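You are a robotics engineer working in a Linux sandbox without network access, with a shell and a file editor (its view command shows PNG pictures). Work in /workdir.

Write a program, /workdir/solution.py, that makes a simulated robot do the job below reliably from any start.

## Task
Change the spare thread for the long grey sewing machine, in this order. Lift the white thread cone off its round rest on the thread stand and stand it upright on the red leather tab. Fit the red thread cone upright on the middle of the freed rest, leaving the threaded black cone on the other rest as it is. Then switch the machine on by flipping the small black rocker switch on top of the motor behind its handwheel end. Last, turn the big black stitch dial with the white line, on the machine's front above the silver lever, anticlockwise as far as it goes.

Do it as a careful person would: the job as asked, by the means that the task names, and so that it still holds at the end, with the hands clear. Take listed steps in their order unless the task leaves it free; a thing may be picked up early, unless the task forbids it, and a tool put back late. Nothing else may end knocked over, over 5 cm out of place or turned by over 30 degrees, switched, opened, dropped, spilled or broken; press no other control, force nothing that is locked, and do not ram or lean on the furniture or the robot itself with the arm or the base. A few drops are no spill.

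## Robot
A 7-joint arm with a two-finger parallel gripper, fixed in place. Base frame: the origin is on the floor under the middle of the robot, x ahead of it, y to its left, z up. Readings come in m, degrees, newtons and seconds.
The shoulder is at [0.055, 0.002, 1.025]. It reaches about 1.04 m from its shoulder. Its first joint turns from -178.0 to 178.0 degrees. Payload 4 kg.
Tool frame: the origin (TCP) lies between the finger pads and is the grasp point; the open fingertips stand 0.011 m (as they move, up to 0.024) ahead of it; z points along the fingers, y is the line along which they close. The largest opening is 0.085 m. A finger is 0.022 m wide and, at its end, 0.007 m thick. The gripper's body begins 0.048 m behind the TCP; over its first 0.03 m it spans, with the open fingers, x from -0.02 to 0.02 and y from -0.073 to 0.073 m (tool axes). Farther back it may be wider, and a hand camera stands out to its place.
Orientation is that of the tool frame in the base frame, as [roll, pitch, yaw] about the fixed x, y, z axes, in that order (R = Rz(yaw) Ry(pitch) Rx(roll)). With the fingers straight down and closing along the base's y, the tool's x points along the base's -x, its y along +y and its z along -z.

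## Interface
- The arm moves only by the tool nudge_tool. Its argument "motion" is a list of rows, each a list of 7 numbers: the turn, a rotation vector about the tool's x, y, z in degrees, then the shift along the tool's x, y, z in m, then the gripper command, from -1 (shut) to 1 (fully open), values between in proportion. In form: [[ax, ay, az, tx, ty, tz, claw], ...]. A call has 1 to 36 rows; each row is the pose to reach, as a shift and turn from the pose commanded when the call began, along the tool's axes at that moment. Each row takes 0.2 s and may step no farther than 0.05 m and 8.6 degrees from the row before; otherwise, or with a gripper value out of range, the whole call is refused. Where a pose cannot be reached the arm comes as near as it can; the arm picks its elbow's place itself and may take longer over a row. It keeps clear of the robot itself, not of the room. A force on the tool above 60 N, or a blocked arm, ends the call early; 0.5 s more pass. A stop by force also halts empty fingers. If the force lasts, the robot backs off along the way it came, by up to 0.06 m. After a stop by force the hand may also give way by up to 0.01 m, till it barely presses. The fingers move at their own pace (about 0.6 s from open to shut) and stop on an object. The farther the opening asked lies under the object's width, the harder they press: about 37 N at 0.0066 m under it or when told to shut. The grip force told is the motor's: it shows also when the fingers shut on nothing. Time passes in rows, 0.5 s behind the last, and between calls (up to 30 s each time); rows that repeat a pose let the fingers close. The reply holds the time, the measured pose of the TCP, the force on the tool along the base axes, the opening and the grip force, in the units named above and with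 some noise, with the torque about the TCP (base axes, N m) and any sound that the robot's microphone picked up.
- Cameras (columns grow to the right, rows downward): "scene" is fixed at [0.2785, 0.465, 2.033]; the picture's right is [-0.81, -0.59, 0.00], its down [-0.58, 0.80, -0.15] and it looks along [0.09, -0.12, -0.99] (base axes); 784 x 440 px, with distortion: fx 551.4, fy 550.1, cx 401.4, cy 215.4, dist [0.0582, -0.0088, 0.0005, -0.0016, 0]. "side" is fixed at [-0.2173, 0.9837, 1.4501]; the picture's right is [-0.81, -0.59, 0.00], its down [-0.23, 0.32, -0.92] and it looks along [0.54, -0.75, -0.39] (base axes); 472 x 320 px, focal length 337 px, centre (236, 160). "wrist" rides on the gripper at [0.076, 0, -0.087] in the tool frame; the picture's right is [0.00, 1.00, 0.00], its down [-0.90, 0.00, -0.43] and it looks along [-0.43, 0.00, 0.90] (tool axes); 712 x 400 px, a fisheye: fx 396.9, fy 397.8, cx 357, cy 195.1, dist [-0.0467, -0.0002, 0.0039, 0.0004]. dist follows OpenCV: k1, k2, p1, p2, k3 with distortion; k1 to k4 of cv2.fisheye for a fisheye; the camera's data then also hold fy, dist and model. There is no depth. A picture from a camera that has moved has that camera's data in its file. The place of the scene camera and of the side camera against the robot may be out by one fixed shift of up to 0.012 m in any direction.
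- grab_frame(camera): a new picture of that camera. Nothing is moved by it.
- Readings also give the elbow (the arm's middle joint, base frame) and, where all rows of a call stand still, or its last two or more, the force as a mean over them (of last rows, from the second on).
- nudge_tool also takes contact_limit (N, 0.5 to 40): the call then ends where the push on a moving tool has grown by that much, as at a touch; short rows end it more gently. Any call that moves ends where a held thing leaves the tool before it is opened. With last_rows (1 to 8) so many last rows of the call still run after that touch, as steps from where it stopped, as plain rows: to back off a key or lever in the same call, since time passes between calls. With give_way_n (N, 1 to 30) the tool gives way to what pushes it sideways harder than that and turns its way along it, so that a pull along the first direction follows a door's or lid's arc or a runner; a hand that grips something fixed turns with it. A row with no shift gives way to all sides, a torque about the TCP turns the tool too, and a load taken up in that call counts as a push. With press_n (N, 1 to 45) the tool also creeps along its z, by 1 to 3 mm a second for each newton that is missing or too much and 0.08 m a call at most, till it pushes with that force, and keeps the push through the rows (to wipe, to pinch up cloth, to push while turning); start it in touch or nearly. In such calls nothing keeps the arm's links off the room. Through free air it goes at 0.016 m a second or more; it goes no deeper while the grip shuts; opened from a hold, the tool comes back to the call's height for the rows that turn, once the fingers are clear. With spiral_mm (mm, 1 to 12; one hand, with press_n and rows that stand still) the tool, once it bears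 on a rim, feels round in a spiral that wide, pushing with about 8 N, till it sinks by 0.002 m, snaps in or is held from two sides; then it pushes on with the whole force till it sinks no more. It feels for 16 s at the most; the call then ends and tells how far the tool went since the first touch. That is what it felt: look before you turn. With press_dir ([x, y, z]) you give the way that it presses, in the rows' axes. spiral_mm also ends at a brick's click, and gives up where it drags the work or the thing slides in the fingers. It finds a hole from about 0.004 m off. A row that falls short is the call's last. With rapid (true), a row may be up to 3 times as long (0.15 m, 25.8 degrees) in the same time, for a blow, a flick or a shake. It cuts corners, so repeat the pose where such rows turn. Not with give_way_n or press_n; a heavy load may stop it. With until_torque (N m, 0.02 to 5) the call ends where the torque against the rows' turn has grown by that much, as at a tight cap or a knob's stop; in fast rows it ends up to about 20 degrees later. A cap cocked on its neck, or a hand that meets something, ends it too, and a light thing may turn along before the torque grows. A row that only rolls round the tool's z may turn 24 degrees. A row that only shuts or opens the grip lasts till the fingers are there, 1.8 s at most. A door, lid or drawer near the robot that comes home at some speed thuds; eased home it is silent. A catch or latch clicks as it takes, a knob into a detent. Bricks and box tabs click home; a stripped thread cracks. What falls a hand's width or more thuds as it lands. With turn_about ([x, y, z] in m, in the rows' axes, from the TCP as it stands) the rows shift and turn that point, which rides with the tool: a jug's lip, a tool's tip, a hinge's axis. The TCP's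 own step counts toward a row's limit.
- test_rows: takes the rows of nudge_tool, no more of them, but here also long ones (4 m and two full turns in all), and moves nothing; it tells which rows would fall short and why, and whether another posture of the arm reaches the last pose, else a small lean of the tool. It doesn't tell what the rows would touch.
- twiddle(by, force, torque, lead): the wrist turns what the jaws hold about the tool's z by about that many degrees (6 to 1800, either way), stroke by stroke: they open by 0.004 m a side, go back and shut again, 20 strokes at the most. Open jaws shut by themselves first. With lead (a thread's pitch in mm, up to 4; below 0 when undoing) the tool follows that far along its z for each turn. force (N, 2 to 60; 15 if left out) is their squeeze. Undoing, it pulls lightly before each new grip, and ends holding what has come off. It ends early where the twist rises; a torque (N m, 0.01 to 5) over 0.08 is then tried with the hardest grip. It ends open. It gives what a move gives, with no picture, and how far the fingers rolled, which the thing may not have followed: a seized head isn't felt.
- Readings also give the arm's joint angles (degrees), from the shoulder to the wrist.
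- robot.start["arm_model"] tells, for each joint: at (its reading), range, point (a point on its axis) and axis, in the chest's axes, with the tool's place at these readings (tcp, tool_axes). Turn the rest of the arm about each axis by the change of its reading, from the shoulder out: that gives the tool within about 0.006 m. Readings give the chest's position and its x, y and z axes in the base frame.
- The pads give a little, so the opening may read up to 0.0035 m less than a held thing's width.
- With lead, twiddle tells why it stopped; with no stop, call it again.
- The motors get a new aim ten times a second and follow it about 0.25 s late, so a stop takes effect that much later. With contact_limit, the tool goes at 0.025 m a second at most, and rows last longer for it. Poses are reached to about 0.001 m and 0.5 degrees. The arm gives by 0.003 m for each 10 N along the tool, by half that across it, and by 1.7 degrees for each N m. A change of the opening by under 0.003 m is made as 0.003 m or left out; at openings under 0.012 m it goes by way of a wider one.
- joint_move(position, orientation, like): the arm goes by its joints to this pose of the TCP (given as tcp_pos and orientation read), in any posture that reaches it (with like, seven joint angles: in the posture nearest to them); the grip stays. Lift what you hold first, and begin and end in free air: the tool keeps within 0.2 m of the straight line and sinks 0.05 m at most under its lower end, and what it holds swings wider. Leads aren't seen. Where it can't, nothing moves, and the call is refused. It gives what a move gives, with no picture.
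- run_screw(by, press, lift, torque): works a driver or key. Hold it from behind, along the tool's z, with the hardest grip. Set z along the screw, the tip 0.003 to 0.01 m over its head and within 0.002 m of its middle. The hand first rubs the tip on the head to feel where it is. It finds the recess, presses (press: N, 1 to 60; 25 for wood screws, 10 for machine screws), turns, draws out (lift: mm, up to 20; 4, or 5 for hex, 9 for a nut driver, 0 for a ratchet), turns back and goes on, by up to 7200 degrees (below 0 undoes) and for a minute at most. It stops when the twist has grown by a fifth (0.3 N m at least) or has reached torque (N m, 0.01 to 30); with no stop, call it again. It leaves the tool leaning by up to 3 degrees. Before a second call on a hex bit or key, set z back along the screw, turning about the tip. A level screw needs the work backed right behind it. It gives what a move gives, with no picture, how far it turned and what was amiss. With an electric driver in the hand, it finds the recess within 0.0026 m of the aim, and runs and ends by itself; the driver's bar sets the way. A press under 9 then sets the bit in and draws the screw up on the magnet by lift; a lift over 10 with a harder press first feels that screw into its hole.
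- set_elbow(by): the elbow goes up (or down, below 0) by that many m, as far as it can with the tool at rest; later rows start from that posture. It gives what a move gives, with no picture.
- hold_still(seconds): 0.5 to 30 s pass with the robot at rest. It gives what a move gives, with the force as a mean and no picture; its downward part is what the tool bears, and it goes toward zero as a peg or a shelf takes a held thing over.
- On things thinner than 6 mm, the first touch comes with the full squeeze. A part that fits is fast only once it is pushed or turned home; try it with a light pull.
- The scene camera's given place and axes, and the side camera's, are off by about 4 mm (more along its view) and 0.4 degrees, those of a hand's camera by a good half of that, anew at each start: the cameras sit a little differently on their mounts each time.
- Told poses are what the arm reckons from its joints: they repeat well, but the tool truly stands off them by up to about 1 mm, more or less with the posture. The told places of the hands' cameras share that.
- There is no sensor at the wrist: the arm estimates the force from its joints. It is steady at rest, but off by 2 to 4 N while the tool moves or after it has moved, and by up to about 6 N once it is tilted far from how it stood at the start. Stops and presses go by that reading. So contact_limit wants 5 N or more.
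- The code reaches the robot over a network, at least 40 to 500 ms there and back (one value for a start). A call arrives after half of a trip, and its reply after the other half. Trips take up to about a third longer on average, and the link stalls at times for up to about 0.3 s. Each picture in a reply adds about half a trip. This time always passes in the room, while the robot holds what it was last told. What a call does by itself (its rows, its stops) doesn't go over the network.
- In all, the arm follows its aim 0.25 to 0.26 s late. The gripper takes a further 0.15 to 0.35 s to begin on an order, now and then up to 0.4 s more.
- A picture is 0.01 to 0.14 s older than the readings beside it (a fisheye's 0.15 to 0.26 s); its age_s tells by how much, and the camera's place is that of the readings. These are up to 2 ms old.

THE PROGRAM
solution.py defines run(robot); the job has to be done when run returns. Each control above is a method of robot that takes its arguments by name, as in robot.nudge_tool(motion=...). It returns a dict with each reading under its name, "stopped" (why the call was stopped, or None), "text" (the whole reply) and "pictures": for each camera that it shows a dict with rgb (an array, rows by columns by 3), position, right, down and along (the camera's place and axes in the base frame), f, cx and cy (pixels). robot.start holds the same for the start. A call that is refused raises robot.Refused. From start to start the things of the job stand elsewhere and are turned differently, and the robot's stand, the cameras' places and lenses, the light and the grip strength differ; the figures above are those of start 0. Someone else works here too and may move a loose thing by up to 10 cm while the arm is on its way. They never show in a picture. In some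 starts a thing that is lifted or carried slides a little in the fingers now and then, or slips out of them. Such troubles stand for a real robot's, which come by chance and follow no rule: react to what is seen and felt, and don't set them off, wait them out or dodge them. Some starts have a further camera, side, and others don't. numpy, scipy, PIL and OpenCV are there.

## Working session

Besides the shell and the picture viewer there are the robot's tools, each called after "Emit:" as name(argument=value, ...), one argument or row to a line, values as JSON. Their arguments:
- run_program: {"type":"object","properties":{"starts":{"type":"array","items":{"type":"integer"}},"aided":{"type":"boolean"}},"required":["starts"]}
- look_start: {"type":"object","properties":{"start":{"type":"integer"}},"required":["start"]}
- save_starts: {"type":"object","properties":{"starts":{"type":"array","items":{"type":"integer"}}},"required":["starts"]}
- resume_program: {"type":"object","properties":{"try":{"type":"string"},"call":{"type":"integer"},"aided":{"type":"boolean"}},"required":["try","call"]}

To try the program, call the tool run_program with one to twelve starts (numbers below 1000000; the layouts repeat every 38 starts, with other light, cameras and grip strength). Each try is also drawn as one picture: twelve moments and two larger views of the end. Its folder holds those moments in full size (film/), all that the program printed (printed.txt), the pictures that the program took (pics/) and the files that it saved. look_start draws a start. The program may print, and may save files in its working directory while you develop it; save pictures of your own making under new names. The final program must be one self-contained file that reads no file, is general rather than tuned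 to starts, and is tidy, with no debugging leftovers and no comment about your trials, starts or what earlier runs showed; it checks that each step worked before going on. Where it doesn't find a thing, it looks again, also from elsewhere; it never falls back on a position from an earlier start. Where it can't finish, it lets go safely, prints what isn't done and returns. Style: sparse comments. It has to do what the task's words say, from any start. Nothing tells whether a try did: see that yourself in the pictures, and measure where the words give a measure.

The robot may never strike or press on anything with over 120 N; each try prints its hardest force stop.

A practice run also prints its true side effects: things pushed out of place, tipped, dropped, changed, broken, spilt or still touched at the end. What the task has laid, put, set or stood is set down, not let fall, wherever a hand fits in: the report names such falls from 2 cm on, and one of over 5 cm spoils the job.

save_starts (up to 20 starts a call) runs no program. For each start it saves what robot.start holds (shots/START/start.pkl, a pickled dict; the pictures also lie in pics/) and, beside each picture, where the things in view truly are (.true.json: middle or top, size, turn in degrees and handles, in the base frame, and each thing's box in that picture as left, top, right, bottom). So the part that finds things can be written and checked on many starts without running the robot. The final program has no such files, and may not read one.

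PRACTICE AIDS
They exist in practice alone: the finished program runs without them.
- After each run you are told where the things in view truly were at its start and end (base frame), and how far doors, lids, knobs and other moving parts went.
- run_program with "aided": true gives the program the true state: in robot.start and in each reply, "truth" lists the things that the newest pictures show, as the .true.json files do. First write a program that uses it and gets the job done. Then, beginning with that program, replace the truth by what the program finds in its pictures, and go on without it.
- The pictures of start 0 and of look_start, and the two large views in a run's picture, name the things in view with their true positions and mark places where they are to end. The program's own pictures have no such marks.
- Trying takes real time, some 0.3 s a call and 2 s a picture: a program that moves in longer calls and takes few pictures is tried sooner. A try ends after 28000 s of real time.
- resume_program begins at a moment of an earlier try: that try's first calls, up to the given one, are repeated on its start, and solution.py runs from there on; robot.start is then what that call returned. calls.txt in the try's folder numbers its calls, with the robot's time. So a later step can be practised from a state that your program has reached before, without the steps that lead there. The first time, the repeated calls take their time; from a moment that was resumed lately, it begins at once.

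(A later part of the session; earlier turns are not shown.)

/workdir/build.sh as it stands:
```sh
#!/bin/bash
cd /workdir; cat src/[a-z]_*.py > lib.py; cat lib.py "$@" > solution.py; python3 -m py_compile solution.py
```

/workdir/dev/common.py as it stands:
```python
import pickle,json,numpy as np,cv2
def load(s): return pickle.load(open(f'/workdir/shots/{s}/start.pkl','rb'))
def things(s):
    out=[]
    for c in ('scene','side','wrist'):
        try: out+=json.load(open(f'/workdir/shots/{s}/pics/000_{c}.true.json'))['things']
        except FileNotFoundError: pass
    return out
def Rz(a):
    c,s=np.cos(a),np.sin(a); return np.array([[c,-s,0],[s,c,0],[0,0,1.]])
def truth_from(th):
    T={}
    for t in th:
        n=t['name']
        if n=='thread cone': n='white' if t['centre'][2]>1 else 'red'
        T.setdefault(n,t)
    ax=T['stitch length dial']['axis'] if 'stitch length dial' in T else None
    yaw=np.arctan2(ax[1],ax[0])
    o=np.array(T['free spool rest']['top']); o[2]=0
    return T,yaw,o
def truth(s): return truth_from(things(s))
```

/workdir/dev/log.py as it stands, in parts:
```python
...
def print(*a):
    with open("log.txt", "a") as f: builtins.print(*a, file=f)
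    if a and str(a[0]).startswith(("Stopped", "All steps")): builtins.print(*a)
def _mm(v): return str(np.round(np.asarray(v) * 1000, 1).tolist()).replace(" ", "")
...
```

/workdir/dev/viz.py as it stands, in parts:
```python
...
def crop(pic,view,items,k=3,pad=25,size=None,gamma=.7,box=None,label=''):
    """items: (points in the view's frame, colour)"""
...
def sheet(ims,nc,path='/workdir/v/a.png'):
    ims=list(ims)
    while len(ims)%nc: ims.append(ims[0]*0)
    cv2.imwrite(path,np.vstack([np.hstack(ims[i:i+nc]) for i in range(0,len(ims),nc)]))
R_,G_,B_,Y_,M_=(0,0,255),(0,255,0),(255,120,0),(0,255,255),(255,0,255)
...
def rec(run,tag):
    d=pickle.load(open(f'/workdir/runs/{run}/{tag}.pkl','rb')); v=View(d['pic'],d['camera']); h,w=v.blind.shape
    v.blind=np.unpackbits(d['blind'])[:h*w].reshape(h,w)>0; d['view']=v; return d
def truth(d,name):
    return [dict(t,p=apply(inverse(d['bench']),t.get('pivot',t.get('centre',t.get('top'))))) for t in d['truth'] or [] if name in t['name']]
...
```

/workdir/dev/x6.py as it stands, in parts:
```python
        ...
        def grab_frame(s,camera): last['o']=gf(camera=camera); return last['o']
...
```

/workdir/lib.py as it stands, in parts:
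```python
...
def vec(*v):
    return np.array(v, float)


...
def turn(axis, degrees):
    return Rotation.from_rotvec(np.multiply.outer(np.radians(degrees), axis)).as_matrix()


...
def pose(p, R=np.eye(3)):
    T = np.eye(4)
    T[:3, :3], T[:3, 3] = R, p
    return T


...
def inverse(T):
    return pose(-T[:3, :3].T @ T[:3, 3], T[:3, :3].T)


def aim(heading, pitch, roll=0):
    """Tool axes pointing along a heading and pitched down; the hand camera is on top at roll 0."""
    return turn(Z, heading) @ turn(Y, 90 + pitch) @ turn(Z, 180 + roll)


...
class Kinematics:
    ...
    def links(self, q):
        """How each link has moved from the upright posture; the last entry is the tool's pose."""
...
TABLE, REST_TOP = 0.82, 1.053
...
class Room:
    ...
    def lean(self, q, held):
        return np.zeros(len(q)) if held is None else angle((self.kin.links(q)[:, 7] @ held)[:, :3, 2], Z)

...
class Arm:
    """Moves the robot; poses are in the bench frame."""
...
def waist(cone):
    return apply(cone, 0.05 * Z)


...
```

View /workdir/v/a.png

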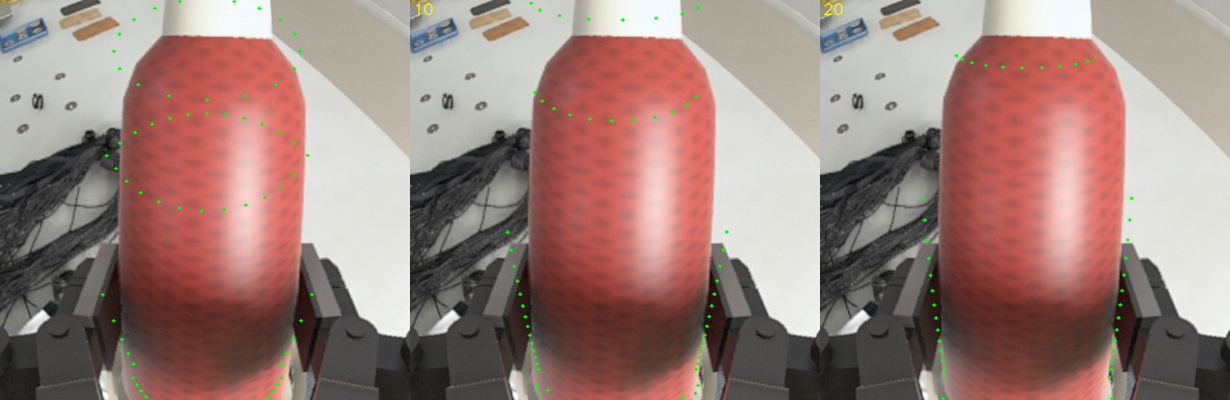

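```bash
cd /workdir && python3 - <<'E'
import sys,json; sys.path.insert(0,'dev')
from viz import *
out=[]; 
for p in sorted(glob.glob('runs/01[567]_start*/wrist*.pkl')+glob.glob('runs/021_start*/wrist*.pkl')):
    run,tag=p.split('/')[1],p.split('/')[2][:-4]; d=rec(run,tag)
    if d['held'] is None: continue
    T=d['tool']@d['held']; t=min(truth(d,'thread cone'),key=lambda t:np.linalg.norm(t['p']-T[:3,3]),default=None)
    if t is None: continue
    out.append((t.get('tilt',0),run,tag,d,t))
print([(o[1][2:3]+o[1][9:],o[0]) for o in out]); print(out[0][4])
out.sort(key=lambda o:o[0]); pick=[out[i] for i in np.linspace(0,len(out)-1,10).astype(int)]
sheet([crop(d['pic'],d['view'],[(waist(d['tool']@d['held'])[None],G_)],box=(160,0,560,400),k=.62,gamma=1,label=f"{run[4:]} {tl} p{np.degrees(np.arcsin(-d['tool'][2,2])):.0f} g{d['gap']*1000:.0f}") for tl,run,tag,d,t in pick],5)
E
```

```text
[('51', 0), ('511', 0), ('516', 0), ('518', 0), ('519', 0), ('53', 0), ('614', 0), ('617', 0), ('620', 2), ('621', 0), ('621', 1), ('621', 1), ('621', 1), ('621', 1), ('621', 1), ('621', 0), ('621', 0), ('621', 0), ('621', 0), ('622', 0), ('623', 1), ('624', 0), ('625', 0), ('717', 0), ('721', 1), ('110', 0), ('110', 3), ('112', 0), ('112', 3), ('113', 0), ('113', 0), ('136', 0), ('136', 0), ('137', 0), ('137', 3), ('19', 0), ('19', 0)]
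{'name': 'thread cone', 'centre': [0.212, 0.307, 0.989], 'size': [0.066, 0.066, 0.135], 'yaw': 44.0, 'tilt': 0, 'foot_top_z': [0.922, 1.057], 'p': array([-0.4, -0.3,  1. ])}
```

View /workdir/v/a.png

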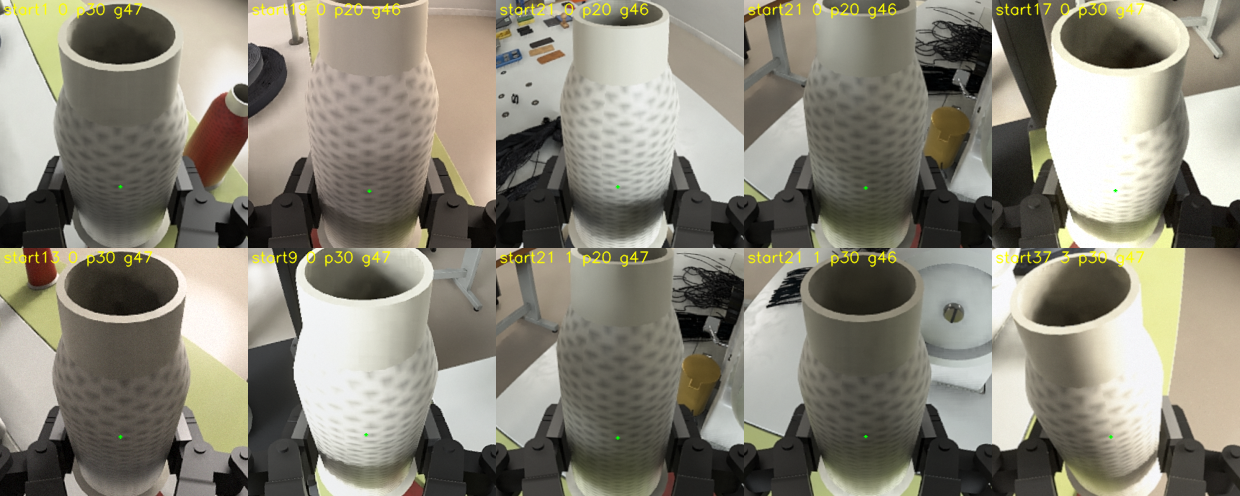

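```bash
cd /workdir && sed -n 52,56p runs/022_start129/calls.txt; cat > dev/refuse.py <<'E'

def _run(robot):
    arm = Arm(robot); arm.room.bench = pose(vec(.564, .566, 0), turn(Z, -.1))
    t = min((t for t in robot.grab_frame(camera="wrist")["truth"] if t["name"] == "thread cone"), key=lambda t: np.linalg.norm(t["centre"] - arm.measured[:3, 3]))
    held = pose(vec(-.0429, 0, .025), aim(0, 30).T)
    print("true tilt", t["tilt"], "planned lean", arm.room.lean(arm.q[None], held))
    qs = np.linspace(arm.q, np.radians([41.1, 26.6, -1.6, 71.2, -32.6, 27.6, 39.1]), 11)
    for T in inverse(arm.bench) @ arm.kin.links(qs)[:, 7] @ held: print("foot", _mm(T[:3, 3] - REST_TOP * Z))
E
./build.sh dev/log.py dev/refuse.py
```

```text
52 90.3 s nudge_tool
53 92.6 s nudge_tool
54 95.8 s nudge_tool
55 99.2 s joint_move
56 103.0 s joint_move
```

Emit:
resume_program(
  try="022_start129",
  call=55,
  aided=true,
)

```text
start 129: the program ran to its end; ended at 99 s after 1 calls; force stops 0; side effects: cone is still touched; picture: runs/024_start129/film.png
truly, at the start (base frame, m): thread cone middle [0.564, 0.566, 1.12], turned 90.0 degrees; leather tab middle [0.217, 0.306, 0.821], turned -131.0 degrees; thread cone middle [0.382, 0.22, 0.887], turned 122.0 degrees; free spool rest top [0.564, 0.566, 1.053], turned 90.0 degrees; machine power switch middle [0.393, 0.507, 1.015], turned to -12.0 degrees (shut -12.0, open 12.0); stitch length dial middle [0.248, 0.575, 0.925], turned to 60.0 degrees (shut 0.0, open 120.0); handwheel middle [0.312, 0.388, 0.984], turned to 0.0 degrees (shut 0.0, open 360.0); threaded cone middle [0.63, 0.39, 1.121], turned 90.0 degrees
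truly, at the end (base frame, m): thread cone middle [0.216, 0.307, 0.89], turned 59.0 degrees; leather tab middle [0.217, 0.306, 0.821], turned -131.0 degrees; thread cone middle [0.442, 0.517, 1.167], turned 106.0 degrees; free spool rest top [0.564, 0.566, 1.053], turned 90.0 degrees; machine power switch middle [0.393, 0.507, 1.015], turned to -12.0 degrees (shut -12.0, open 12.0); stitch length dial middle [0.248, 0.575, 0.925], turned to 60.0 degrees (shut 0.0, open 120.0); winder tension knob middle [0.346, 0.634, 1.077], turned to 90.0 degrees (shut 0.0, open 180.0); sewing thread middle [0.64, 0.503, 1.248]; threaded cone middle [0.63, 0.39, 1.121], turned 90.0 degrees; handwheel middle [0.312, 0.388, 0.984], turned to 0.0 degrees (shut 0.0, open 360.0); wound bobbin middle [0.322, 0.729, 1.05], turned 90.0 degrees; bobbin winder latch middle [0.337, 0.75, 1.05], turned to 0.0 degrees (shut 0.0, open 46.0); sewing thread middle [0.493, 0.832, 1.19]; oily tissue middle [0.417, 0.636, 0.841], its own corners [[0.496, 0.535, 0.847], [0.431, 0.759, 0.848], [0.332, 0.731, 0.84], [0.408, 0.519, 0.881]], 90% lying open; cone holder peg middle [0.525, 0.606, 0.839], turned 90.0 degrees; slate webbing roll middle [0.602, 0.495, 0.854], turned 90.0 degrees
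truly, parts that move: machine power switch turns from -12 (shut) to 12 (open) degrees: -12 at the start, -12 to -12 on the way, -12 at the end; stitch length dial turns from 0 (shut) to 120 (open) degrees: 60 at the start, 60 to 60 on the way, 60 at the end; handwheel turns from 0 (shut) to 360 (open) degrees: 0 at the start, 0 to 0 on the way, 0 at the end; oil reservoir lid turns from 0 (shut) to 110 (open) degrees: -0 at the start, -0 to -0 on the way, -0 at the end; winder tension knob turns from 0 (shut) to 180 (open) degrees: 90 at the start, 90 to 90 on the way, 90 at the end; bobbin winder latch turns from 0 (shut) to 46 (open) degrees: 0 at the start, 0 to 0 on the way, 0 at the end; reverse lever turns from 0 (shut) to 22 (open) degrees: -0 at the start, -0 to -0 on the way, -0 at the end
```

```bash
cd /workdir && cat runs/024*/log.txt
```

```text
true tilt 0 planned lean [0.3813]
foot [-121.8,-48.7,46.7]
foot [-109.2,-42.8,39.0]
foot [-96.3,-37.4,34.1]
foot [-83.1,-32.3,32.0]
foot [-70.0,-27.5,32.9]
foot [-56.9,-22.7,36.8]
foot [-44.1,-18.0,43.6]
foot [-31.7,-13.3,53.5]
foot [-20.0,-8.7,66.3]
foot [-9.1,-4.0,81.9]
foot [0.8,0.5,100.4]
```

```bash
cd /workdir; wc -l src/*.py; cat src/c_room.py
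```

```text
   85 src/a_geom.py
   79 src/b_kin.py
  196 src/c_room.py
  164 src/d_arm.py
  155 src/e_view.py
  265 src/f_find.py
   51 src/g_eyes.py
  211 src/h_survey.py
  183 src/i_cones.py
  140 src/j_controls.py
 1529 total

TABLE, REST_TOP = 0.82, 1.053
CONE_HEIGHT = 0.135
# Boxes as (low corner, high corner), drums as (axis, middle, radius, half length), rods as (end, end, radius).
TABLE_BOX = ((-0.573, -0.421, 0.0), (0.5, 1.6, TABLE))
REST_DRUM = (2, (0.0, 0.0, 1.042), 0.07, 0.011)
BENCH_BOXES = [
    ((-0.305, -0.135, TABLE), (-0.168, 0.1, 1.012)),
    ((-0.305, -0.13, TABLE), (-0.205, 0.1, 1.04)),
    ((-0.305, -0.15, TABLE), (-0.175, -0.13, 0.905)),
    ((-0.17, -0.07, 0.92), (-0.1, 0.1, 1.005)),
    ((-0.295, 0.09, TABLE), (-0.17, 0.9, 1.062)),
    ((-0.355, -0.022, TABLE), (-0.305, 0.038, 0.876)),
    ((-0.5, -0.04, TABLE), (0.05, 0.45, 0.84)),
]
BENCH_DRUMS = [
    (1, (-0.252, -0.191, 0.984), 0.052, 0.015),
    (1, (-0.252, -0.155, 0.984), 0.036, 0.025),
    (2, (-0.332, -0.104, 0.855), 0.027, 0.035),
    (2, (-0.218, 0.068, 1.06), 0.03, 0.028),
    (2, (0.066, -0.176, 1.042), 0.07, 0.011),
    (2, (0.066, -0.176, 1.12), 0.033, 0.07),
    (2, (0.032, -0.088, 0.84), 0.128, 0.027),
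    (2, (0.156, -0.24, 1.09), 0.02, 0.28),
]
BENCH_RODS = [
    ((0.156, -0.24, 1.34), (0.085, 0.032, 1.34), 0.012),
    ((0.066, -0.176, 1.17), (0.085, 0.032, 1.335), 0.004),
    ((0.085, 0.032, 1.335), (-0.22, 0.75, 1.05), 0.004),
    ((0.156, -0.24, 1.025), (0.0, 0.0, 1.025), 0.01),
    ((-0.305, -0.019, 0.885), (-0.34, 0.005, 0.872), 0.005),
]
STAND_BOXES = [((-0.11, -0.14, 0.0), (0.16, 0.22, 0.745))]
STAND_DRUMS = [(2, (-0.05, 0.17, 1.1), 0.03, 0.4), (2, (-0.045, 0.17, 1.55), 0.105, 0.068)]
# Spheres along the upright arm: link, sideways offset, height over the shoulder, radius.
ARM_BALLS = np.array([
    (0, 0, -0.23, 0.05), (0, 0, -0.16, 0.05), (0, 0, -0.09, 0.05), (0, 0, 0, 0.075),
    (1, -0.025, 0.08, 0.05), (1, -0.012, 0.14, 0.05), (1, -0.012, 0.2, 0.05),
    (2, -0.012, 0.26, 0.05), (2, -0.02, 0.31, 0.05), (2, -0.03, 0.36, 0.05), (2, -0.035, 0.42, 0.052),
    (3, 0.025, 0.42, 0.052), (3, 0.02, 0.48, 0.048), (3, 0.005, 0.54, 0.046), (3, 0, 0.6, 0.044),
    (4, -0.005, 0.66, 0.044), (4, -0.028, 0.735, 0.044),
    (5, 0.028, 0.735, 0.044), (5, 0.012, 0.79, 0.042), (5, 0, 0.835, 0.042)])
CONE_BALLS = np.array([(0, 0, 0.035, 0.031), (0, 0, 0.065, 0.029), (0, 0, 0.095, 0.026), (0, 0, 0.12, 0.019)]
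                      + [(*(0.025 * level(a))[:2], 0.008, 0.008) for a in range(0, 360, 30)])
JOINT_WEIGHT = vec(1.5, 1.5, 1, 1, 0.7, 0.7, 0.5)
MARGIN = 0.025


def apart(a, b):
    return cdist(a * JOINT_WEIGHT, b * JOINT_WEIGHT)


def fingertip(gap):
    """How far the fingertips stand ahead of the TCP at an opening."""
    return 0.024 - 0.013 * (gap / 0.085) ** 2.5


def hand_balls(gap):
    tip, y = fingertip(gap), gap / 2
    balls = [(0, 0, -0.075, 0.028), (0, 0, -0.115, 0.042), (0, 0, -0.165, 0.042), (-0.04, 0, -0.1, 0.024),
             (0.082, 0, -0.1, 0.026), (0.052, 0, -0.112, 0.018), (0.055, 0, -0.148, 0.024)]
    for s in (1, -1):
        balls += [(0.055, 0.03 * s, -0.148, 0.024), (0, s * (0.022 + 0.35 * gap), -0.068, 0.024),
                  (0, s * (y + 0.013), tip - 0.052, 0.02), (0, s * (y + 0.006), tip - 0.028, 0.013)]
        balls += [(x, s * (y + 0.0035), tip - 0.006, 0.006) for x in (-0.006, 0.006)]
    return np.array(balls)


def distance(P, boxes=(), drums=(), rods=()):
    """Signed distance from points to the nearest of the shapes."""
    x, y, z = np.moveaxis(P, -1, 0)
    best = np.full(x.shape, np.inf)

    def outside(*d):
        return np.sqrt(sum(np.maximum(v, 0) ** 2 for v in d)) + np.minimum(np.maximum.reduce(d), 0)

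    for low, high in boxes:
        best = np.minimum(best, outside(*(np.maximum(a - v, v - b) for v, a, b in zip((x, y, z), low, high))))
    for axis, middle, r, half in drums:
        d = [x - middle[0], y - middle[1], z - middle[2]]
        along = d.pop(axis)
        best = np.minimum(best, outside(np.hypot(*d) - r, np.abs(along) - half))
    for a, b, r in rods:
        d, along = P - a, np.subtract(b, a)
        t = np.clip(d @ along / (along @ along), 0, 1)
        best = np.minimum(best, np.linalg.norm(d - t[..., None] * along, axis=-1) - r)
    return best


class Room:
    """Clearance of the arm from the bench, the loose cones and the robot itself."""

    def __init__(self, kin):
        self.kin, self.bench, self.doubt, self.cones = kin, None, 0.0, {}
        self.link = ARM_BALLS[:, 0].astype(int)
        self.centres = kin.shoulder + ARM_BALLS[:, 1:2] * Y + ARM_BALLS[:, 2:3] * Z
        self.rng = np.random.default_rng(0)

    def free(self, P, skip=None, supports=True):
        """Distance of bench-frame points from the bench and the cones."""
        rods = [(apply(T, 0.015 * Z), apply(T, 0.11 * Z), 0.033) for name, T in self.cones.items() if name != skip]
        return distance(P, BENCH_BOXES + [TABLE_BOX] * supports, BENCH_DRUMS + [REST_DRUM] * supports,
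                        BENCH_RODS + rods)

    def clearance(self, q, gap, held=None, skip=None):
        """Least gap for each posture. The links get a wider berth than the hand."""
        L = self.kin.links(q)
        hand = hand_balls(gap)
        if held is not None:
            hand = np.vstack([hand, np.column_stack([apply(held, CONE_BALLS[:, :3]), CONE_BALLS[:, 3]])])
        carriers = L[:, self.link]
        arm = np.einsum("nkij,kj->nki", carriers[..., :3, :3], self.centres) + carriers[..., :3, 3]
        P = np.concatenate([arm, apply_each(L[:, 7], hand[:, :3])], 1)
        r = np.concatenate([ARM_BALLS[:, 3] + 0.008, hand[:, 3]])
        gaps = [(distance(P[:, 4:], STAND_BOXES, STAND_DRUMS) - r[4:]).min(1)]
        for near, far in ((slice(0, 7), slice(15, None)), (slice(7, 12), slice(19, None))):
            d = np.linalg.norm(P[:, near, None] - P[:, None, far], axis=-1)
            gaps.append((d - r[near, None] - r[far]).min((1, 2)))
        if self.bench is not None:
            gaps.append((self.free(apply(inverse(self.bench), P[:, 4:]), skip) - r[4:]).min(1) - self.doubt)
        return np.min(gaps, 0)

    def hides(self, eye, points, skip=None):
        """Whether the bench or a cone stands between an eye and points."""
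        rays = eye - points
        along = 0.035 + np.linspace(0, 1, 30)[:, None, None] * (np.linalg.norm(rays, axis=1, keepdims=True) - 0.035)
        return self.free(points + along * unit(rays), skip).min(0) < -0.002

    def lean(self, q, held):
        return np.zeros(len(q)) if held is None else angle((self.kin.links(q)[:, 7] @ held)[:, :3, 2], Z)

    def scatter(self, start, goals, n, spread, held):
        """Random postures about the straight ways to the goals, with a held cone kept upright."""
        t = np.clip(self.rng.uniform(-0.2, 1.2, (n, 1)), 0, 1)
        q = start + t * (goals[self.rng.integers(len(goals), size=n)] - start)
        q += self.rng.normal(size=(n, 7)) * self.rng.uniform(0.03, spread, (n, 1))
        T = self.kin.links(q)[:, 7]
        T[:, 2, 3] += self.rng.uniform(0, 0.15, n)
        if held is not None:
            axis = (T @ held)[:, :3, 2]
            T[:, :3, :3] = Rotation.from_rotvec(
                unit(np.cross(axis, Z) + 1e-9) * np.radians(angle(axis, Z))[:, None]).as_matrix() @ T[:, :3, :3]
        q = self.kin.follow(q, T, 5)[0]
        return q[(self.kin.slack(q) > 3) & (self.lean(q, held) < 10)]

    def route(self, start, goals, costs, gap, held=None, upright=True):
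        """The cost of a short clear joint path to one of the goals, the path, and that goal's number."""
        keep = held if upright else None
        nodes = np.vstack([start, goals])
        need = np.minimum(MARGIN, self.clearance(nodes, gap, held) - 0.002)
        most_lean = max(22, self.lean(nodes, keep).max() + 12)
        checked = {}

        def clear(a, b):
            if (a, b) not in checked:
                n = 3 + int(np.abs(nodes[b] - nodes[a]) @ JOINT_WEIGHT / 0.05)
                q, rise = np.linspace(nodes[a], nodes[b], n), 0.0007 * np.arange(n)
                wanted = np.minimum(MARGIN, np.minimum(need[a] + rise, need[b] + rise[::-1]))
                checked[a, b] = checked[b, a] = bool(
                    self.lean(q, keep).max() < most_lean and (self.clearance(q, gap, held) >= wanted).all())
            return checked[a, b]

        best = np.inf, None, None
        direct = (apart(goals, [start])[:, 0] + costs).min()
        for count, spread in ((400, 0.35), (700, 0.6), (1200, 1.1)):
            q = self.scatter(start, goals, count, spread, keep)
            nodes = np.vstack([nodes, q[self.clearance(q, gap, held) > MARGIN + 0.008]])
            need = np.concatenate([need, np.full(len(nodes) - len(need), MARGIN)])
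            length = apart(nodes, nodes)
            near = np.zeros(length.shape, bool)
            np.put_along_axis(near, np.argsort(length, 1)[:, 1:25], True, 1)
            near[0, 1:len(goals) + 1] = True
            graph = csr_matrix((near | near.T) * (length + 0.15 * length ** 2 + 0.05))
            for _ in range(count // 2):
                far, before = dijkstra(graph, indices=0, return_predecessors=True)
                total = far[1:len(goals) + 1] + costs
                if not np.isfinite(total.min()):
                    break
                goal = int(total.argmin())
                path = [1 + goal]
                while path[0]:
                    path.insert(0, before[path[0]])
                blocked = [(a, b) for a, b in zip(path, path[1:]) if not clear(a, b)]
                for a, b in blocked:
                    graph[a, b] = graph[b, a] = np.inf
                if not blocked:
                    short = [0]
                    while short[-1] != path[-1]:
                        short.append(next(b for b in path[::-1] if clear(short[-1], b)))
                    cost = length[short[:-1], short[1:]].sum() + costs[goal]
                    if cost < best[0]:
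                        best = cost, nodes[short], goal
                    break
            if best[0] < direct + 1.2:
                break
        return best
```

```bash
cd /workdir; cat src/i_cones.py
```

```text
# Low grips leave a cone room to slide before its taper lets it out: pitch, height, how far short of the axis.
GRIPS = [pose(vec(-short, 0, height), aim(0, pitch))
         for pitch, height, short in ((30, 0.05, 0), (20, 0.05, 0), (40, 0.062, 0.004), (50, 0.076, 0.004))]
GRIP_COSTS = vec(0, 0.3, 2, 5)
LET_GO = 0.07
AT_GRIP = 4  # the grip's place in a way to a cone


class Porter:
    """Moves the cones."""

    def __init__(self, survey):
        self.survey, self.arm, self.room = survey, survey.arm, survey.room
        self.name = self.source = None

    def move(self, name):
        trouble = f"the {name} cone does not stay where it belongs"
        for attempt in range(6):
            try:
                if self.arm.held is None:
                    self.pick(name)
                self.put(lambda: self.survey.spot(name))
                if self.survey.seated(name, 0.001 * attempt):
                    return
            except Dropped as drop:
                self.recover(drop.args[0])
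            except Failed as failure:
                trouble = str(failure)
                self.put_back()
        raise Failed(trouble)

    def way_out(self, foot):
        """Shifts that lift a cone, by way of the side where something overhangs it."""
        def shifts(d):
            return np.array([0.015 * Z, 0.018 * Z + d / 2, 0.02 * Z + d, 0.06 * Z + d, 0.1 * Z + d])

        def merit(d):
            gaps = self.room.free(foot + shifts(d)[:, None] + CONE_BALLS[:, :3], self.name, False) - CONE_BALLS[:, 3]
            return np.minimum(gaps.min(1), 0.025).mean() - 0.02 * np.linalg.norm(d)

        return shifts(max([0 * X, *(0.06 * level(np.arange(0, 360, 22.5)))], key=merit))

    def rate(self, cone, grips, gap, backwards=False):
        """Ways from before a cone to a grip and on up with it, and the grip that each option has."""
        lifts, ways, costs = self.way_out(cone[:3, 3]), [], []
        starts = [(0.1, 0, 0), (0.07, 0, 2)]
        if not backwards and cone[2, 3] < 1:
            # A start above the cone's top stays clear of it even if it has been shifted meanwhile.
            starts.append((0.1, 0.07, -2))
        for grip in grips:
            for heading in HEADINGS:
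                G = cone @ pose(0 * Z, turn(Z, heading)) @ grip
                for back, rise, cost in starts:
                    way = [shifted(G @ pose(-back * Z), share * rise * Z) for share in (1, 0.5, 0)]
                    way += [G @ pose(-0.05 * Z), G] + [shifted(G, d) for d in lifts]
                    ways.append(way[::-1] if backwards else way)
                    costs.append(cost)
        options = self.arm.rate(ways, gap, self.name, costs=costs)
        return options, options.way * len(grips) // len(ways)

    def plan(self):
        """The ways to take the cone, with the cost of carrying it on from there."""
        cone = self.room.cones[self.name]
        picks, grip = self.rate(cone, GRIPS, OPEN)
        puts, put_grip = self.rate(pose(self.survey.spot(self.name)), GRIPS, LET_GO, True)
        if not np.isin(grip, put_grip).any():
            raise Failed(f"there is no room to take the {self.name} cone and set it down")
        carry = np.where(grip[:, None] == put_grip, 2 * apart(picks.last, puts.first) + puts.cost, np.inf)
        picks.cost += GRIP_COSTS[grip] + carry.min(1)
        empty, tried = 0.5 * apart(picks.first, [self.arm.q])[:, 0], np.zeros(len(grip), bool)
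        del self.room.cones[self.name]
        for _ in range(6):
            k = np.argmin(picks.cost + empty)
            if tried[k] or np.isinf(picks.cost[k]):
                break
            ends = [e for e in np.argsort(carry[k])[:15] if np.isfinite(carry[k, e])]
            held = inverse(picks.ways[picks.way[k], AT_GRIP]) @ cone
            cost = self.room.route(picks.last[k], puts.first[ends], puts.cost[ends] / 2, 0.05, held, standing(cone))[0]
            alike = (apart(picks.last, picks.last[[k]])[:, 0] < 0.8) & (grip == grip[k]) & ~tried
            picks.cost[alike] += min(2 * cost - carry[k].min(), 30)
            tried |= alike
        self.room.cones[self.name] = cone
        picks.cost = 2 * (picks.cost + 3 * ~tried)
        return picks

    def pick(self, name):
        arm, self.name = self.arm, name
        for _ in range(6):
            arm.fingers(OPEN)
            planned, options = self.room.cones[name], self.plan()
            way, reached = options.ways[arm.reach(options)], 0
            for stage in range(3 if np.allclose(way[0], way[2]) else 2, AT_GRIP + 1):
                cone = self.survey.close_up(name)
                if cone is None or np.linalg.norm(waist(cone) - waist(planned)) > 0.01:
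                    break
                off = waist(cone) - waist(planned)
                if arm.line(shifted(way[stage], off), step=0.01 if stage == AT_GRIP else 0.02):
                    break
                reached = stage
            else:
                arm.fingers(0)
                if 0.04 < arm.gap < 0.06 and arm.reply["grasp_force"] > 10:
                    self.source = vec(*cone[:2, 3], cone[2, 3] if standing(cone) else TABLE)
                    arm.hold(shifted(cone, -arm.tool[:3, 1] * waist(inverse(arm.tool) @ cone)[1]))
                    del self.room.cones[name]
                    if arm.line(*(shifted(T, off) for T in way[AT_GRIP + 1:]), step=0.01):
                        raise Failed(f"the {name} cone met something as it was lifted")
                    return
                arm.fingers(OPEN)
            arm.line(*way[reached::-1])
            if cone is None:
                self.survey.search(name)
        raise Failed(f"the {name} cone could not be gripped")

    def put(self, find_spot):
        arm = self.arm
        for _ in range(5):
            spot = find_spot()
            options = self.rate(pose(spot), [inverse(arm.held)], LET_GO, True)[0]
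            way = options.ways[arm.reach(options, standing(arm.tool @ arm.held))]
            if self.name == "white" and self.survey.shifted_things():
                continue
            if self.lower(find_spot(), self.way_out(spot)[::-1]):
                return self.release(np.linalg.norm(way[-1, :3, 3] - way[-1 - AT_GRIP, :3, 3]))
            arm.line(*way[-2 - AT_GRIP::-1], step=0.01)
        raise Failed(f"the {self.name} cone could not be set down")

    def lower(self, spot, shifts):
        """Brings the held cone down by way of the shifts; tells whether it is felt to stand on the spot."""
        arm = self.arm
        for shift in shifts[1:]:
            for _ in range(3):
                foot = (arm.target @ arm.held)[:3, 3]
                if not arm.line(shifted(arm.target, spot + shift - foot), step=0.005, contact_limit=8):
                    break
            else:
                return False
        touch = np.inf
        for _ in range(6):
            depth = min(0.05, arm.target[2, 3] - spot[2] - 0.035)
            if depth > 0.002 and arm.line(shifted(arm.target, -depth * Z), step=0.0015, contact_limit=6):
                # The force reading is rough, so the touch has to come twice at one height.
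                if touch - arm.tool[2, 3] < 0.002:
                    return (arm.tool @ arm.held)[2, 3] < spot[2] + 0.012
                touch = arm.tool[2, 3]
        return False

    def release(self, back):
        arm = self.arm
        foot = (arm.tool @ arm.held)[:3, 3]
        height = REST_TOP if foot[2] > 1 else TABLE + TAB[2] / 2
        self.room.cones[self.name] = pose(vec(*foot[:2], height))
        arm.fingers(LET_GO)
        arm.line(arm.target @ pose(-back * Z), step=0.015)
        arm.fingers(OPEN)

    def put_back(self):
        """Sets a held cone down where it was taken or, failing that, on the nearest free part of the table."""
        if self.arm.held is None:
            return
        places = self.survey.table(0.06, radius=0.3)
        places = places[(self.room.free(places + 0.1 * Z, supports=False) > 0.09)
                        & (places[:, :2] > np.add(TABLE_BOX[0][:2], 0.06)).all(1)]
        places = places[np.argsort(np.linalg.norm(places - self.arm.tool[:3, 3], axis=1))]
        for spot in (self.source, *places[:4]):
            try:
                return self.put(lambda: spot)
            except Dropped as drop:
                return self.recover(drop.args[0])
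            except Failed:
                continue

    def recover(self, cone):
        """After a drop: out of the way, then look for the cone."""
        foot = cone[:3, 3]
        on_rest = np.hypot(*foot[:2]) < 0.05 and foot[2] > REST_TOP - 0.02
        self.room.cones[self.name] = pose(vec(*foot[:2], REST_TOP if on_rest else TABLE))
        self.arm.fingers(LET_GO)
        self.arm.slide(-0.08 * self.arm.target[:3, 2], self.name)
        self.arm.fingers(OPEN)
        self.survey.search(self.name)
```

```bash
cd /workdir; cat src/d_arm.py src/a_geom.py
```

```text
OPEN = 0.085
TAPER = 0.2  # how much narrower a cone gets for each unit of its height


@dataclass
class Options:
    """Ways of the tool; each option is a way's number, its first and last posture, and a cost."""
    ways: np.ndarray
    way: np.ndarray
    first: np.ndarray
    last: np.ndarray
    cost: np.ndarray

    def cheapest(self, extra, count=15):
        total = self.cost + extra
        return [k for k in np.argsort(total)[:count] if total[k] < total.min() + 2]


class Arm:
    """Moves the robot; poses are in the bench frame."""

    def __init__(self, robot):
        self.robot = robot
        self.kin = Kinematics(robot.start["arm_model"], robot.start["chest position"])
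        self.room = Room(self.kin)
        self.claw, self.held = 1.0, None
        self.read(robot.start)
        self.aimed = self.measured

    def read(self, reply):
        self.reply = reply
        self.measured = pose(reply["tcp_pos"], Rotation.from_euler("xyz", reply["orientation"], True).as_matrix())
        self.q = np.radians(reply["joint angles"])
        self.gap = reply["finger_gap"]
        if reply.get("stopped"):
            self.aimed = self.measured
        if self.held is not None:
            self.feel_hold()

    def hold(self, cone):
        self.held, self.width = inverse(self.tool) @ cone, self.gap

    def feel_hold(self):
        """A cone that slides down lets the fingers close by its taper."""
        if self.gap < 0.02 or self.reply["grasp_force"] < 5 or "left the tool" in (self.reply["stopped"] or ""):
            cone, self.held = self.tool @ self.held, None
            raise Dropped(cone)
        self.held = self.held @ pose(Z * (self.gap - self.width) / TAPER)
        self.width = self.gap

    @property
    def bench(self):
        return np.eye(4) if self.room.bench is None else self.room.bench

    @property
    def tool(self):
        return inverse(self.bench) @ self.measured

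    @property
    def target(self):
        return inverse(self.bench) @ self.aimed

    @property
    def force(self):
        return self.bench[:3, :3].T @ self.reply["wrist_force"]

    def rows(self, poses, **options):
        """One row for each pose; tells why the arm stopped early, if it did."""
        for k in range(0, len(poses), 36):
            batch = poses[k:k + 36]
            steps = [inverse(self.target) @ T for T in batch]
            motion = [[*Rotation.from_matrix(D[:3, :3]).as_rotvec(degrees=True).tolist(), *D[:3, 3].tolist(),
                       self.claw] for D in steps]
            reply = self.robot.nudge_tool(motion=motion, **options)
            self.aimed = self.bench @ batch[-1]
            self.read(reply)
            if reply["stopped"] or "out of reach" in reply["text"]:
                self.aimed = self.measured
                return reply["stopped"] or "out of reach"
        return None

    def line(self, *goals, step=0.02, **options):
        poses = [self.target]
        for goal in goals:
            poses += between(poses[-1], goal, step, 5)
        return self.rows(poses[1:], **options)

    def slide(self, shift, skip=None):
        """Goes along a line as far as it is clear."""
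        poses = np.array([shifted(self.target, t * shift) for t in np.linspace(0, 1, 11)])
        q, reached = self.kin.follow(np.tile(self.q, (len(poses), 1)), self.bench @ poses, 8)
        clear = self.room.clearance(q, self.gap, None, skip)
        good = reached & (self.kin.slack(q) > 1) & (clear > min(0.01, clear[0] - 0.002))
        self.line(poses[np.cumprod(good[1:]).sum()])

    def fingers(self, gap):
        self.held, self.claw = None, float(np.clip(2 * gap / OPEN - 1, -1, 1))
        self.rows([self.target] * 3)
        if self.gap < gap - 0.004:
            self.rows([self.target] * 5)

    def rate(self, ways, gap, skip=None, least=0.002, costs=0):
        """The postures from which each way (a list of poses) can be followed."""
        ways = np.array(ways)
        way, first = self.kin.postures(self.bench @ ways[:, 0])
        q, clear, slack = first, np.full(len(first), 1.0), np.full(len(first), 90.0)
        for k in range(ways.shape[1]):
            q, reached = self.kin.follow(q, self.bench @ ways[way, k], 4)
            slack = np.minimum(slack, self.kin.slack(q))
            clear = np.minimum(clear, self.room.clearance(q, gap, None, skip))
            keep = reached & (slack > 4) & (clear > least)
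            way, first, q, clear, slack = (a[keep] for a in (way, first, q, clear, slack))
        cost = 6 * np.exp(-clear / 0.015) + 5 * np.exp(-slack / 8) + np.broadcast_to(costs, len(ways))[way]
        return Options(ways, way, first, q, cost)

    def reach(self, options, upright=True):
        """Goes to the first pose of the cheapest option; gives its way's number."""
        barred = np.zeros(len(options.way))
        for _ in range(10):
            order = options.cheapest(barred + apart(options.first, [self.q])[:, 0])
            if not order:
                break
            goals, costs = options.first[order], options.cost[order]
            _, path, k = self.room.route(self.q, goals, costs, self.gap, self.held, upright)
            if path is None:
                barred[order] = np.inf
            elif self.travel(path):
                return options.way[order[k]]
            else:
                barred[order[k]] += 1
        raise Failed("there is no clear way for the arm")

    def travel(self, path):
        """Follows a joint path, halving long or refused legs; False if it has to be planned anew."""
        gap, here, ahead = self.gap, path[0], list(path[1:])
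        while ahead:
            size = np.degrees(np.abs(ahead[0] - here).max())
            if abs(self.gap - gap) > 0.008 * TAPER:
                return False
            if size < 60 and self.take_posture(ahead[0]):
                here = ahead.pop(0)
                if np.abs(self.q - here).max() > np.radians(20):
                    return False
            elif size > 8:
                ahead.insert(0, (here + ahead[0]) / 2)
            else:
                return False
        return True

    def take_posture(self, q):
        T = self.kin.links(q[None])[0, 7]
        try:
            reply = self.robot.joint_move(
                position=T[:3, 3].tolist(), like=np.degrees(q).tolist(),
                orientation=Rotation.from_matrix(T[:3, :3]).as_euler("xyz", True).tolist())
        except self.robot.Refused:
            return False
        self.read(reply)
        self.aimed = self.measured
        if reply["stopped"]:
            raise Failed(f"the arm was stopped on its way ({reply['stopped']})")
        return True
"""Swap the spare thread cone, switch the sewing machine on and turn its stitch dial to the stop.

Places are given in the bench frame: the origin is on the floor under the spare cone's rest,
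x runs from the machine's front to its back, y from the handwheel to the needle, z up.
"""
from contextlib import suppress
from copy import copy
from dataclasses import dataclass
from itertools import chain

import cv2
import numpy as np
from scipy import ndimage
from scipy.sparse import csr_matrix
from scipy.sparse.csgraph import dijkstra
from scipy.spatial.distance import cdist
from scipy.spatial.transform import Rotation

X, Y, Z = np.eye(3)


class Failed(Exception):
    """A step could not be done."""


class Dropped(Exception):
    """The held cone has left the fingers."""


def vec(*v):
    return np.array(v, float)


def unit(v):
    return v / np.linalg.norm(v, axis=-1, keepdims=True)


def turn(axis, degrees):
    return Rotation.from_rotvec(np.multiply.outer(np.radians(degrees), axis)).as_matrix()


def level(degrees):
    a = np.radians(degrees)
    return np.stack([np.cos(a), np.sin(a), np.zeros_like(a)], -1)


def angle(a, b):
    return np.degrees(np.arccos(np.clip(np.sum(unit(a) * unit(b), -1), -1, 1)))


def pose(p, R=np.eye(3)):
    T = np.eye(4)
    T[:3, :3], T[:3, 3] = R, p
    return T


def shifted(T, d):
    return pose(T[:3, 3] + d, T[:3, :3])


def apply(T, P):
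    return np.asarray(P) @ T[:3, :3].T + T[:3, 3]


def apply_each(poses, P):
    return P @ poses[:, :3, :3].transpose(0, 2, 1) + poses[:, None, :3, 3]


def inverse(T):
    return pose(-T[:3, :3].T @ T[:3, 3], T[:3, :3].T)


def aim(heading, pitch, roll=0):
    """Tool axes pointing along a heading and pitched down; the hand camera is on top at roll 0."""
    return turn(Z, heading) @ turn(Y, 90 + pitch) @ turn(Z, 180 + roll)


def between(A, B, step, degrees):
    """Evenly spaced poses from A (left out) to B."""
    d = B[:3, 3] - A[:3, 3]
    w = Rotation.from_matrix(A[:3, :3].T @ B[:3, :3]).as_rotvec()
    n = int(max(1, np.ceil(np.linalg.norm(d) / step), np.ceil(np.degrees(np.linalg.norm(w)) / degrees)))
    return [pose(A[:3, 3] + d * k / n, A[:3, :3] @ Rotation.from_rotvec(w * k / n).as_matrix())
            for k in range(1, n + 1)]
```

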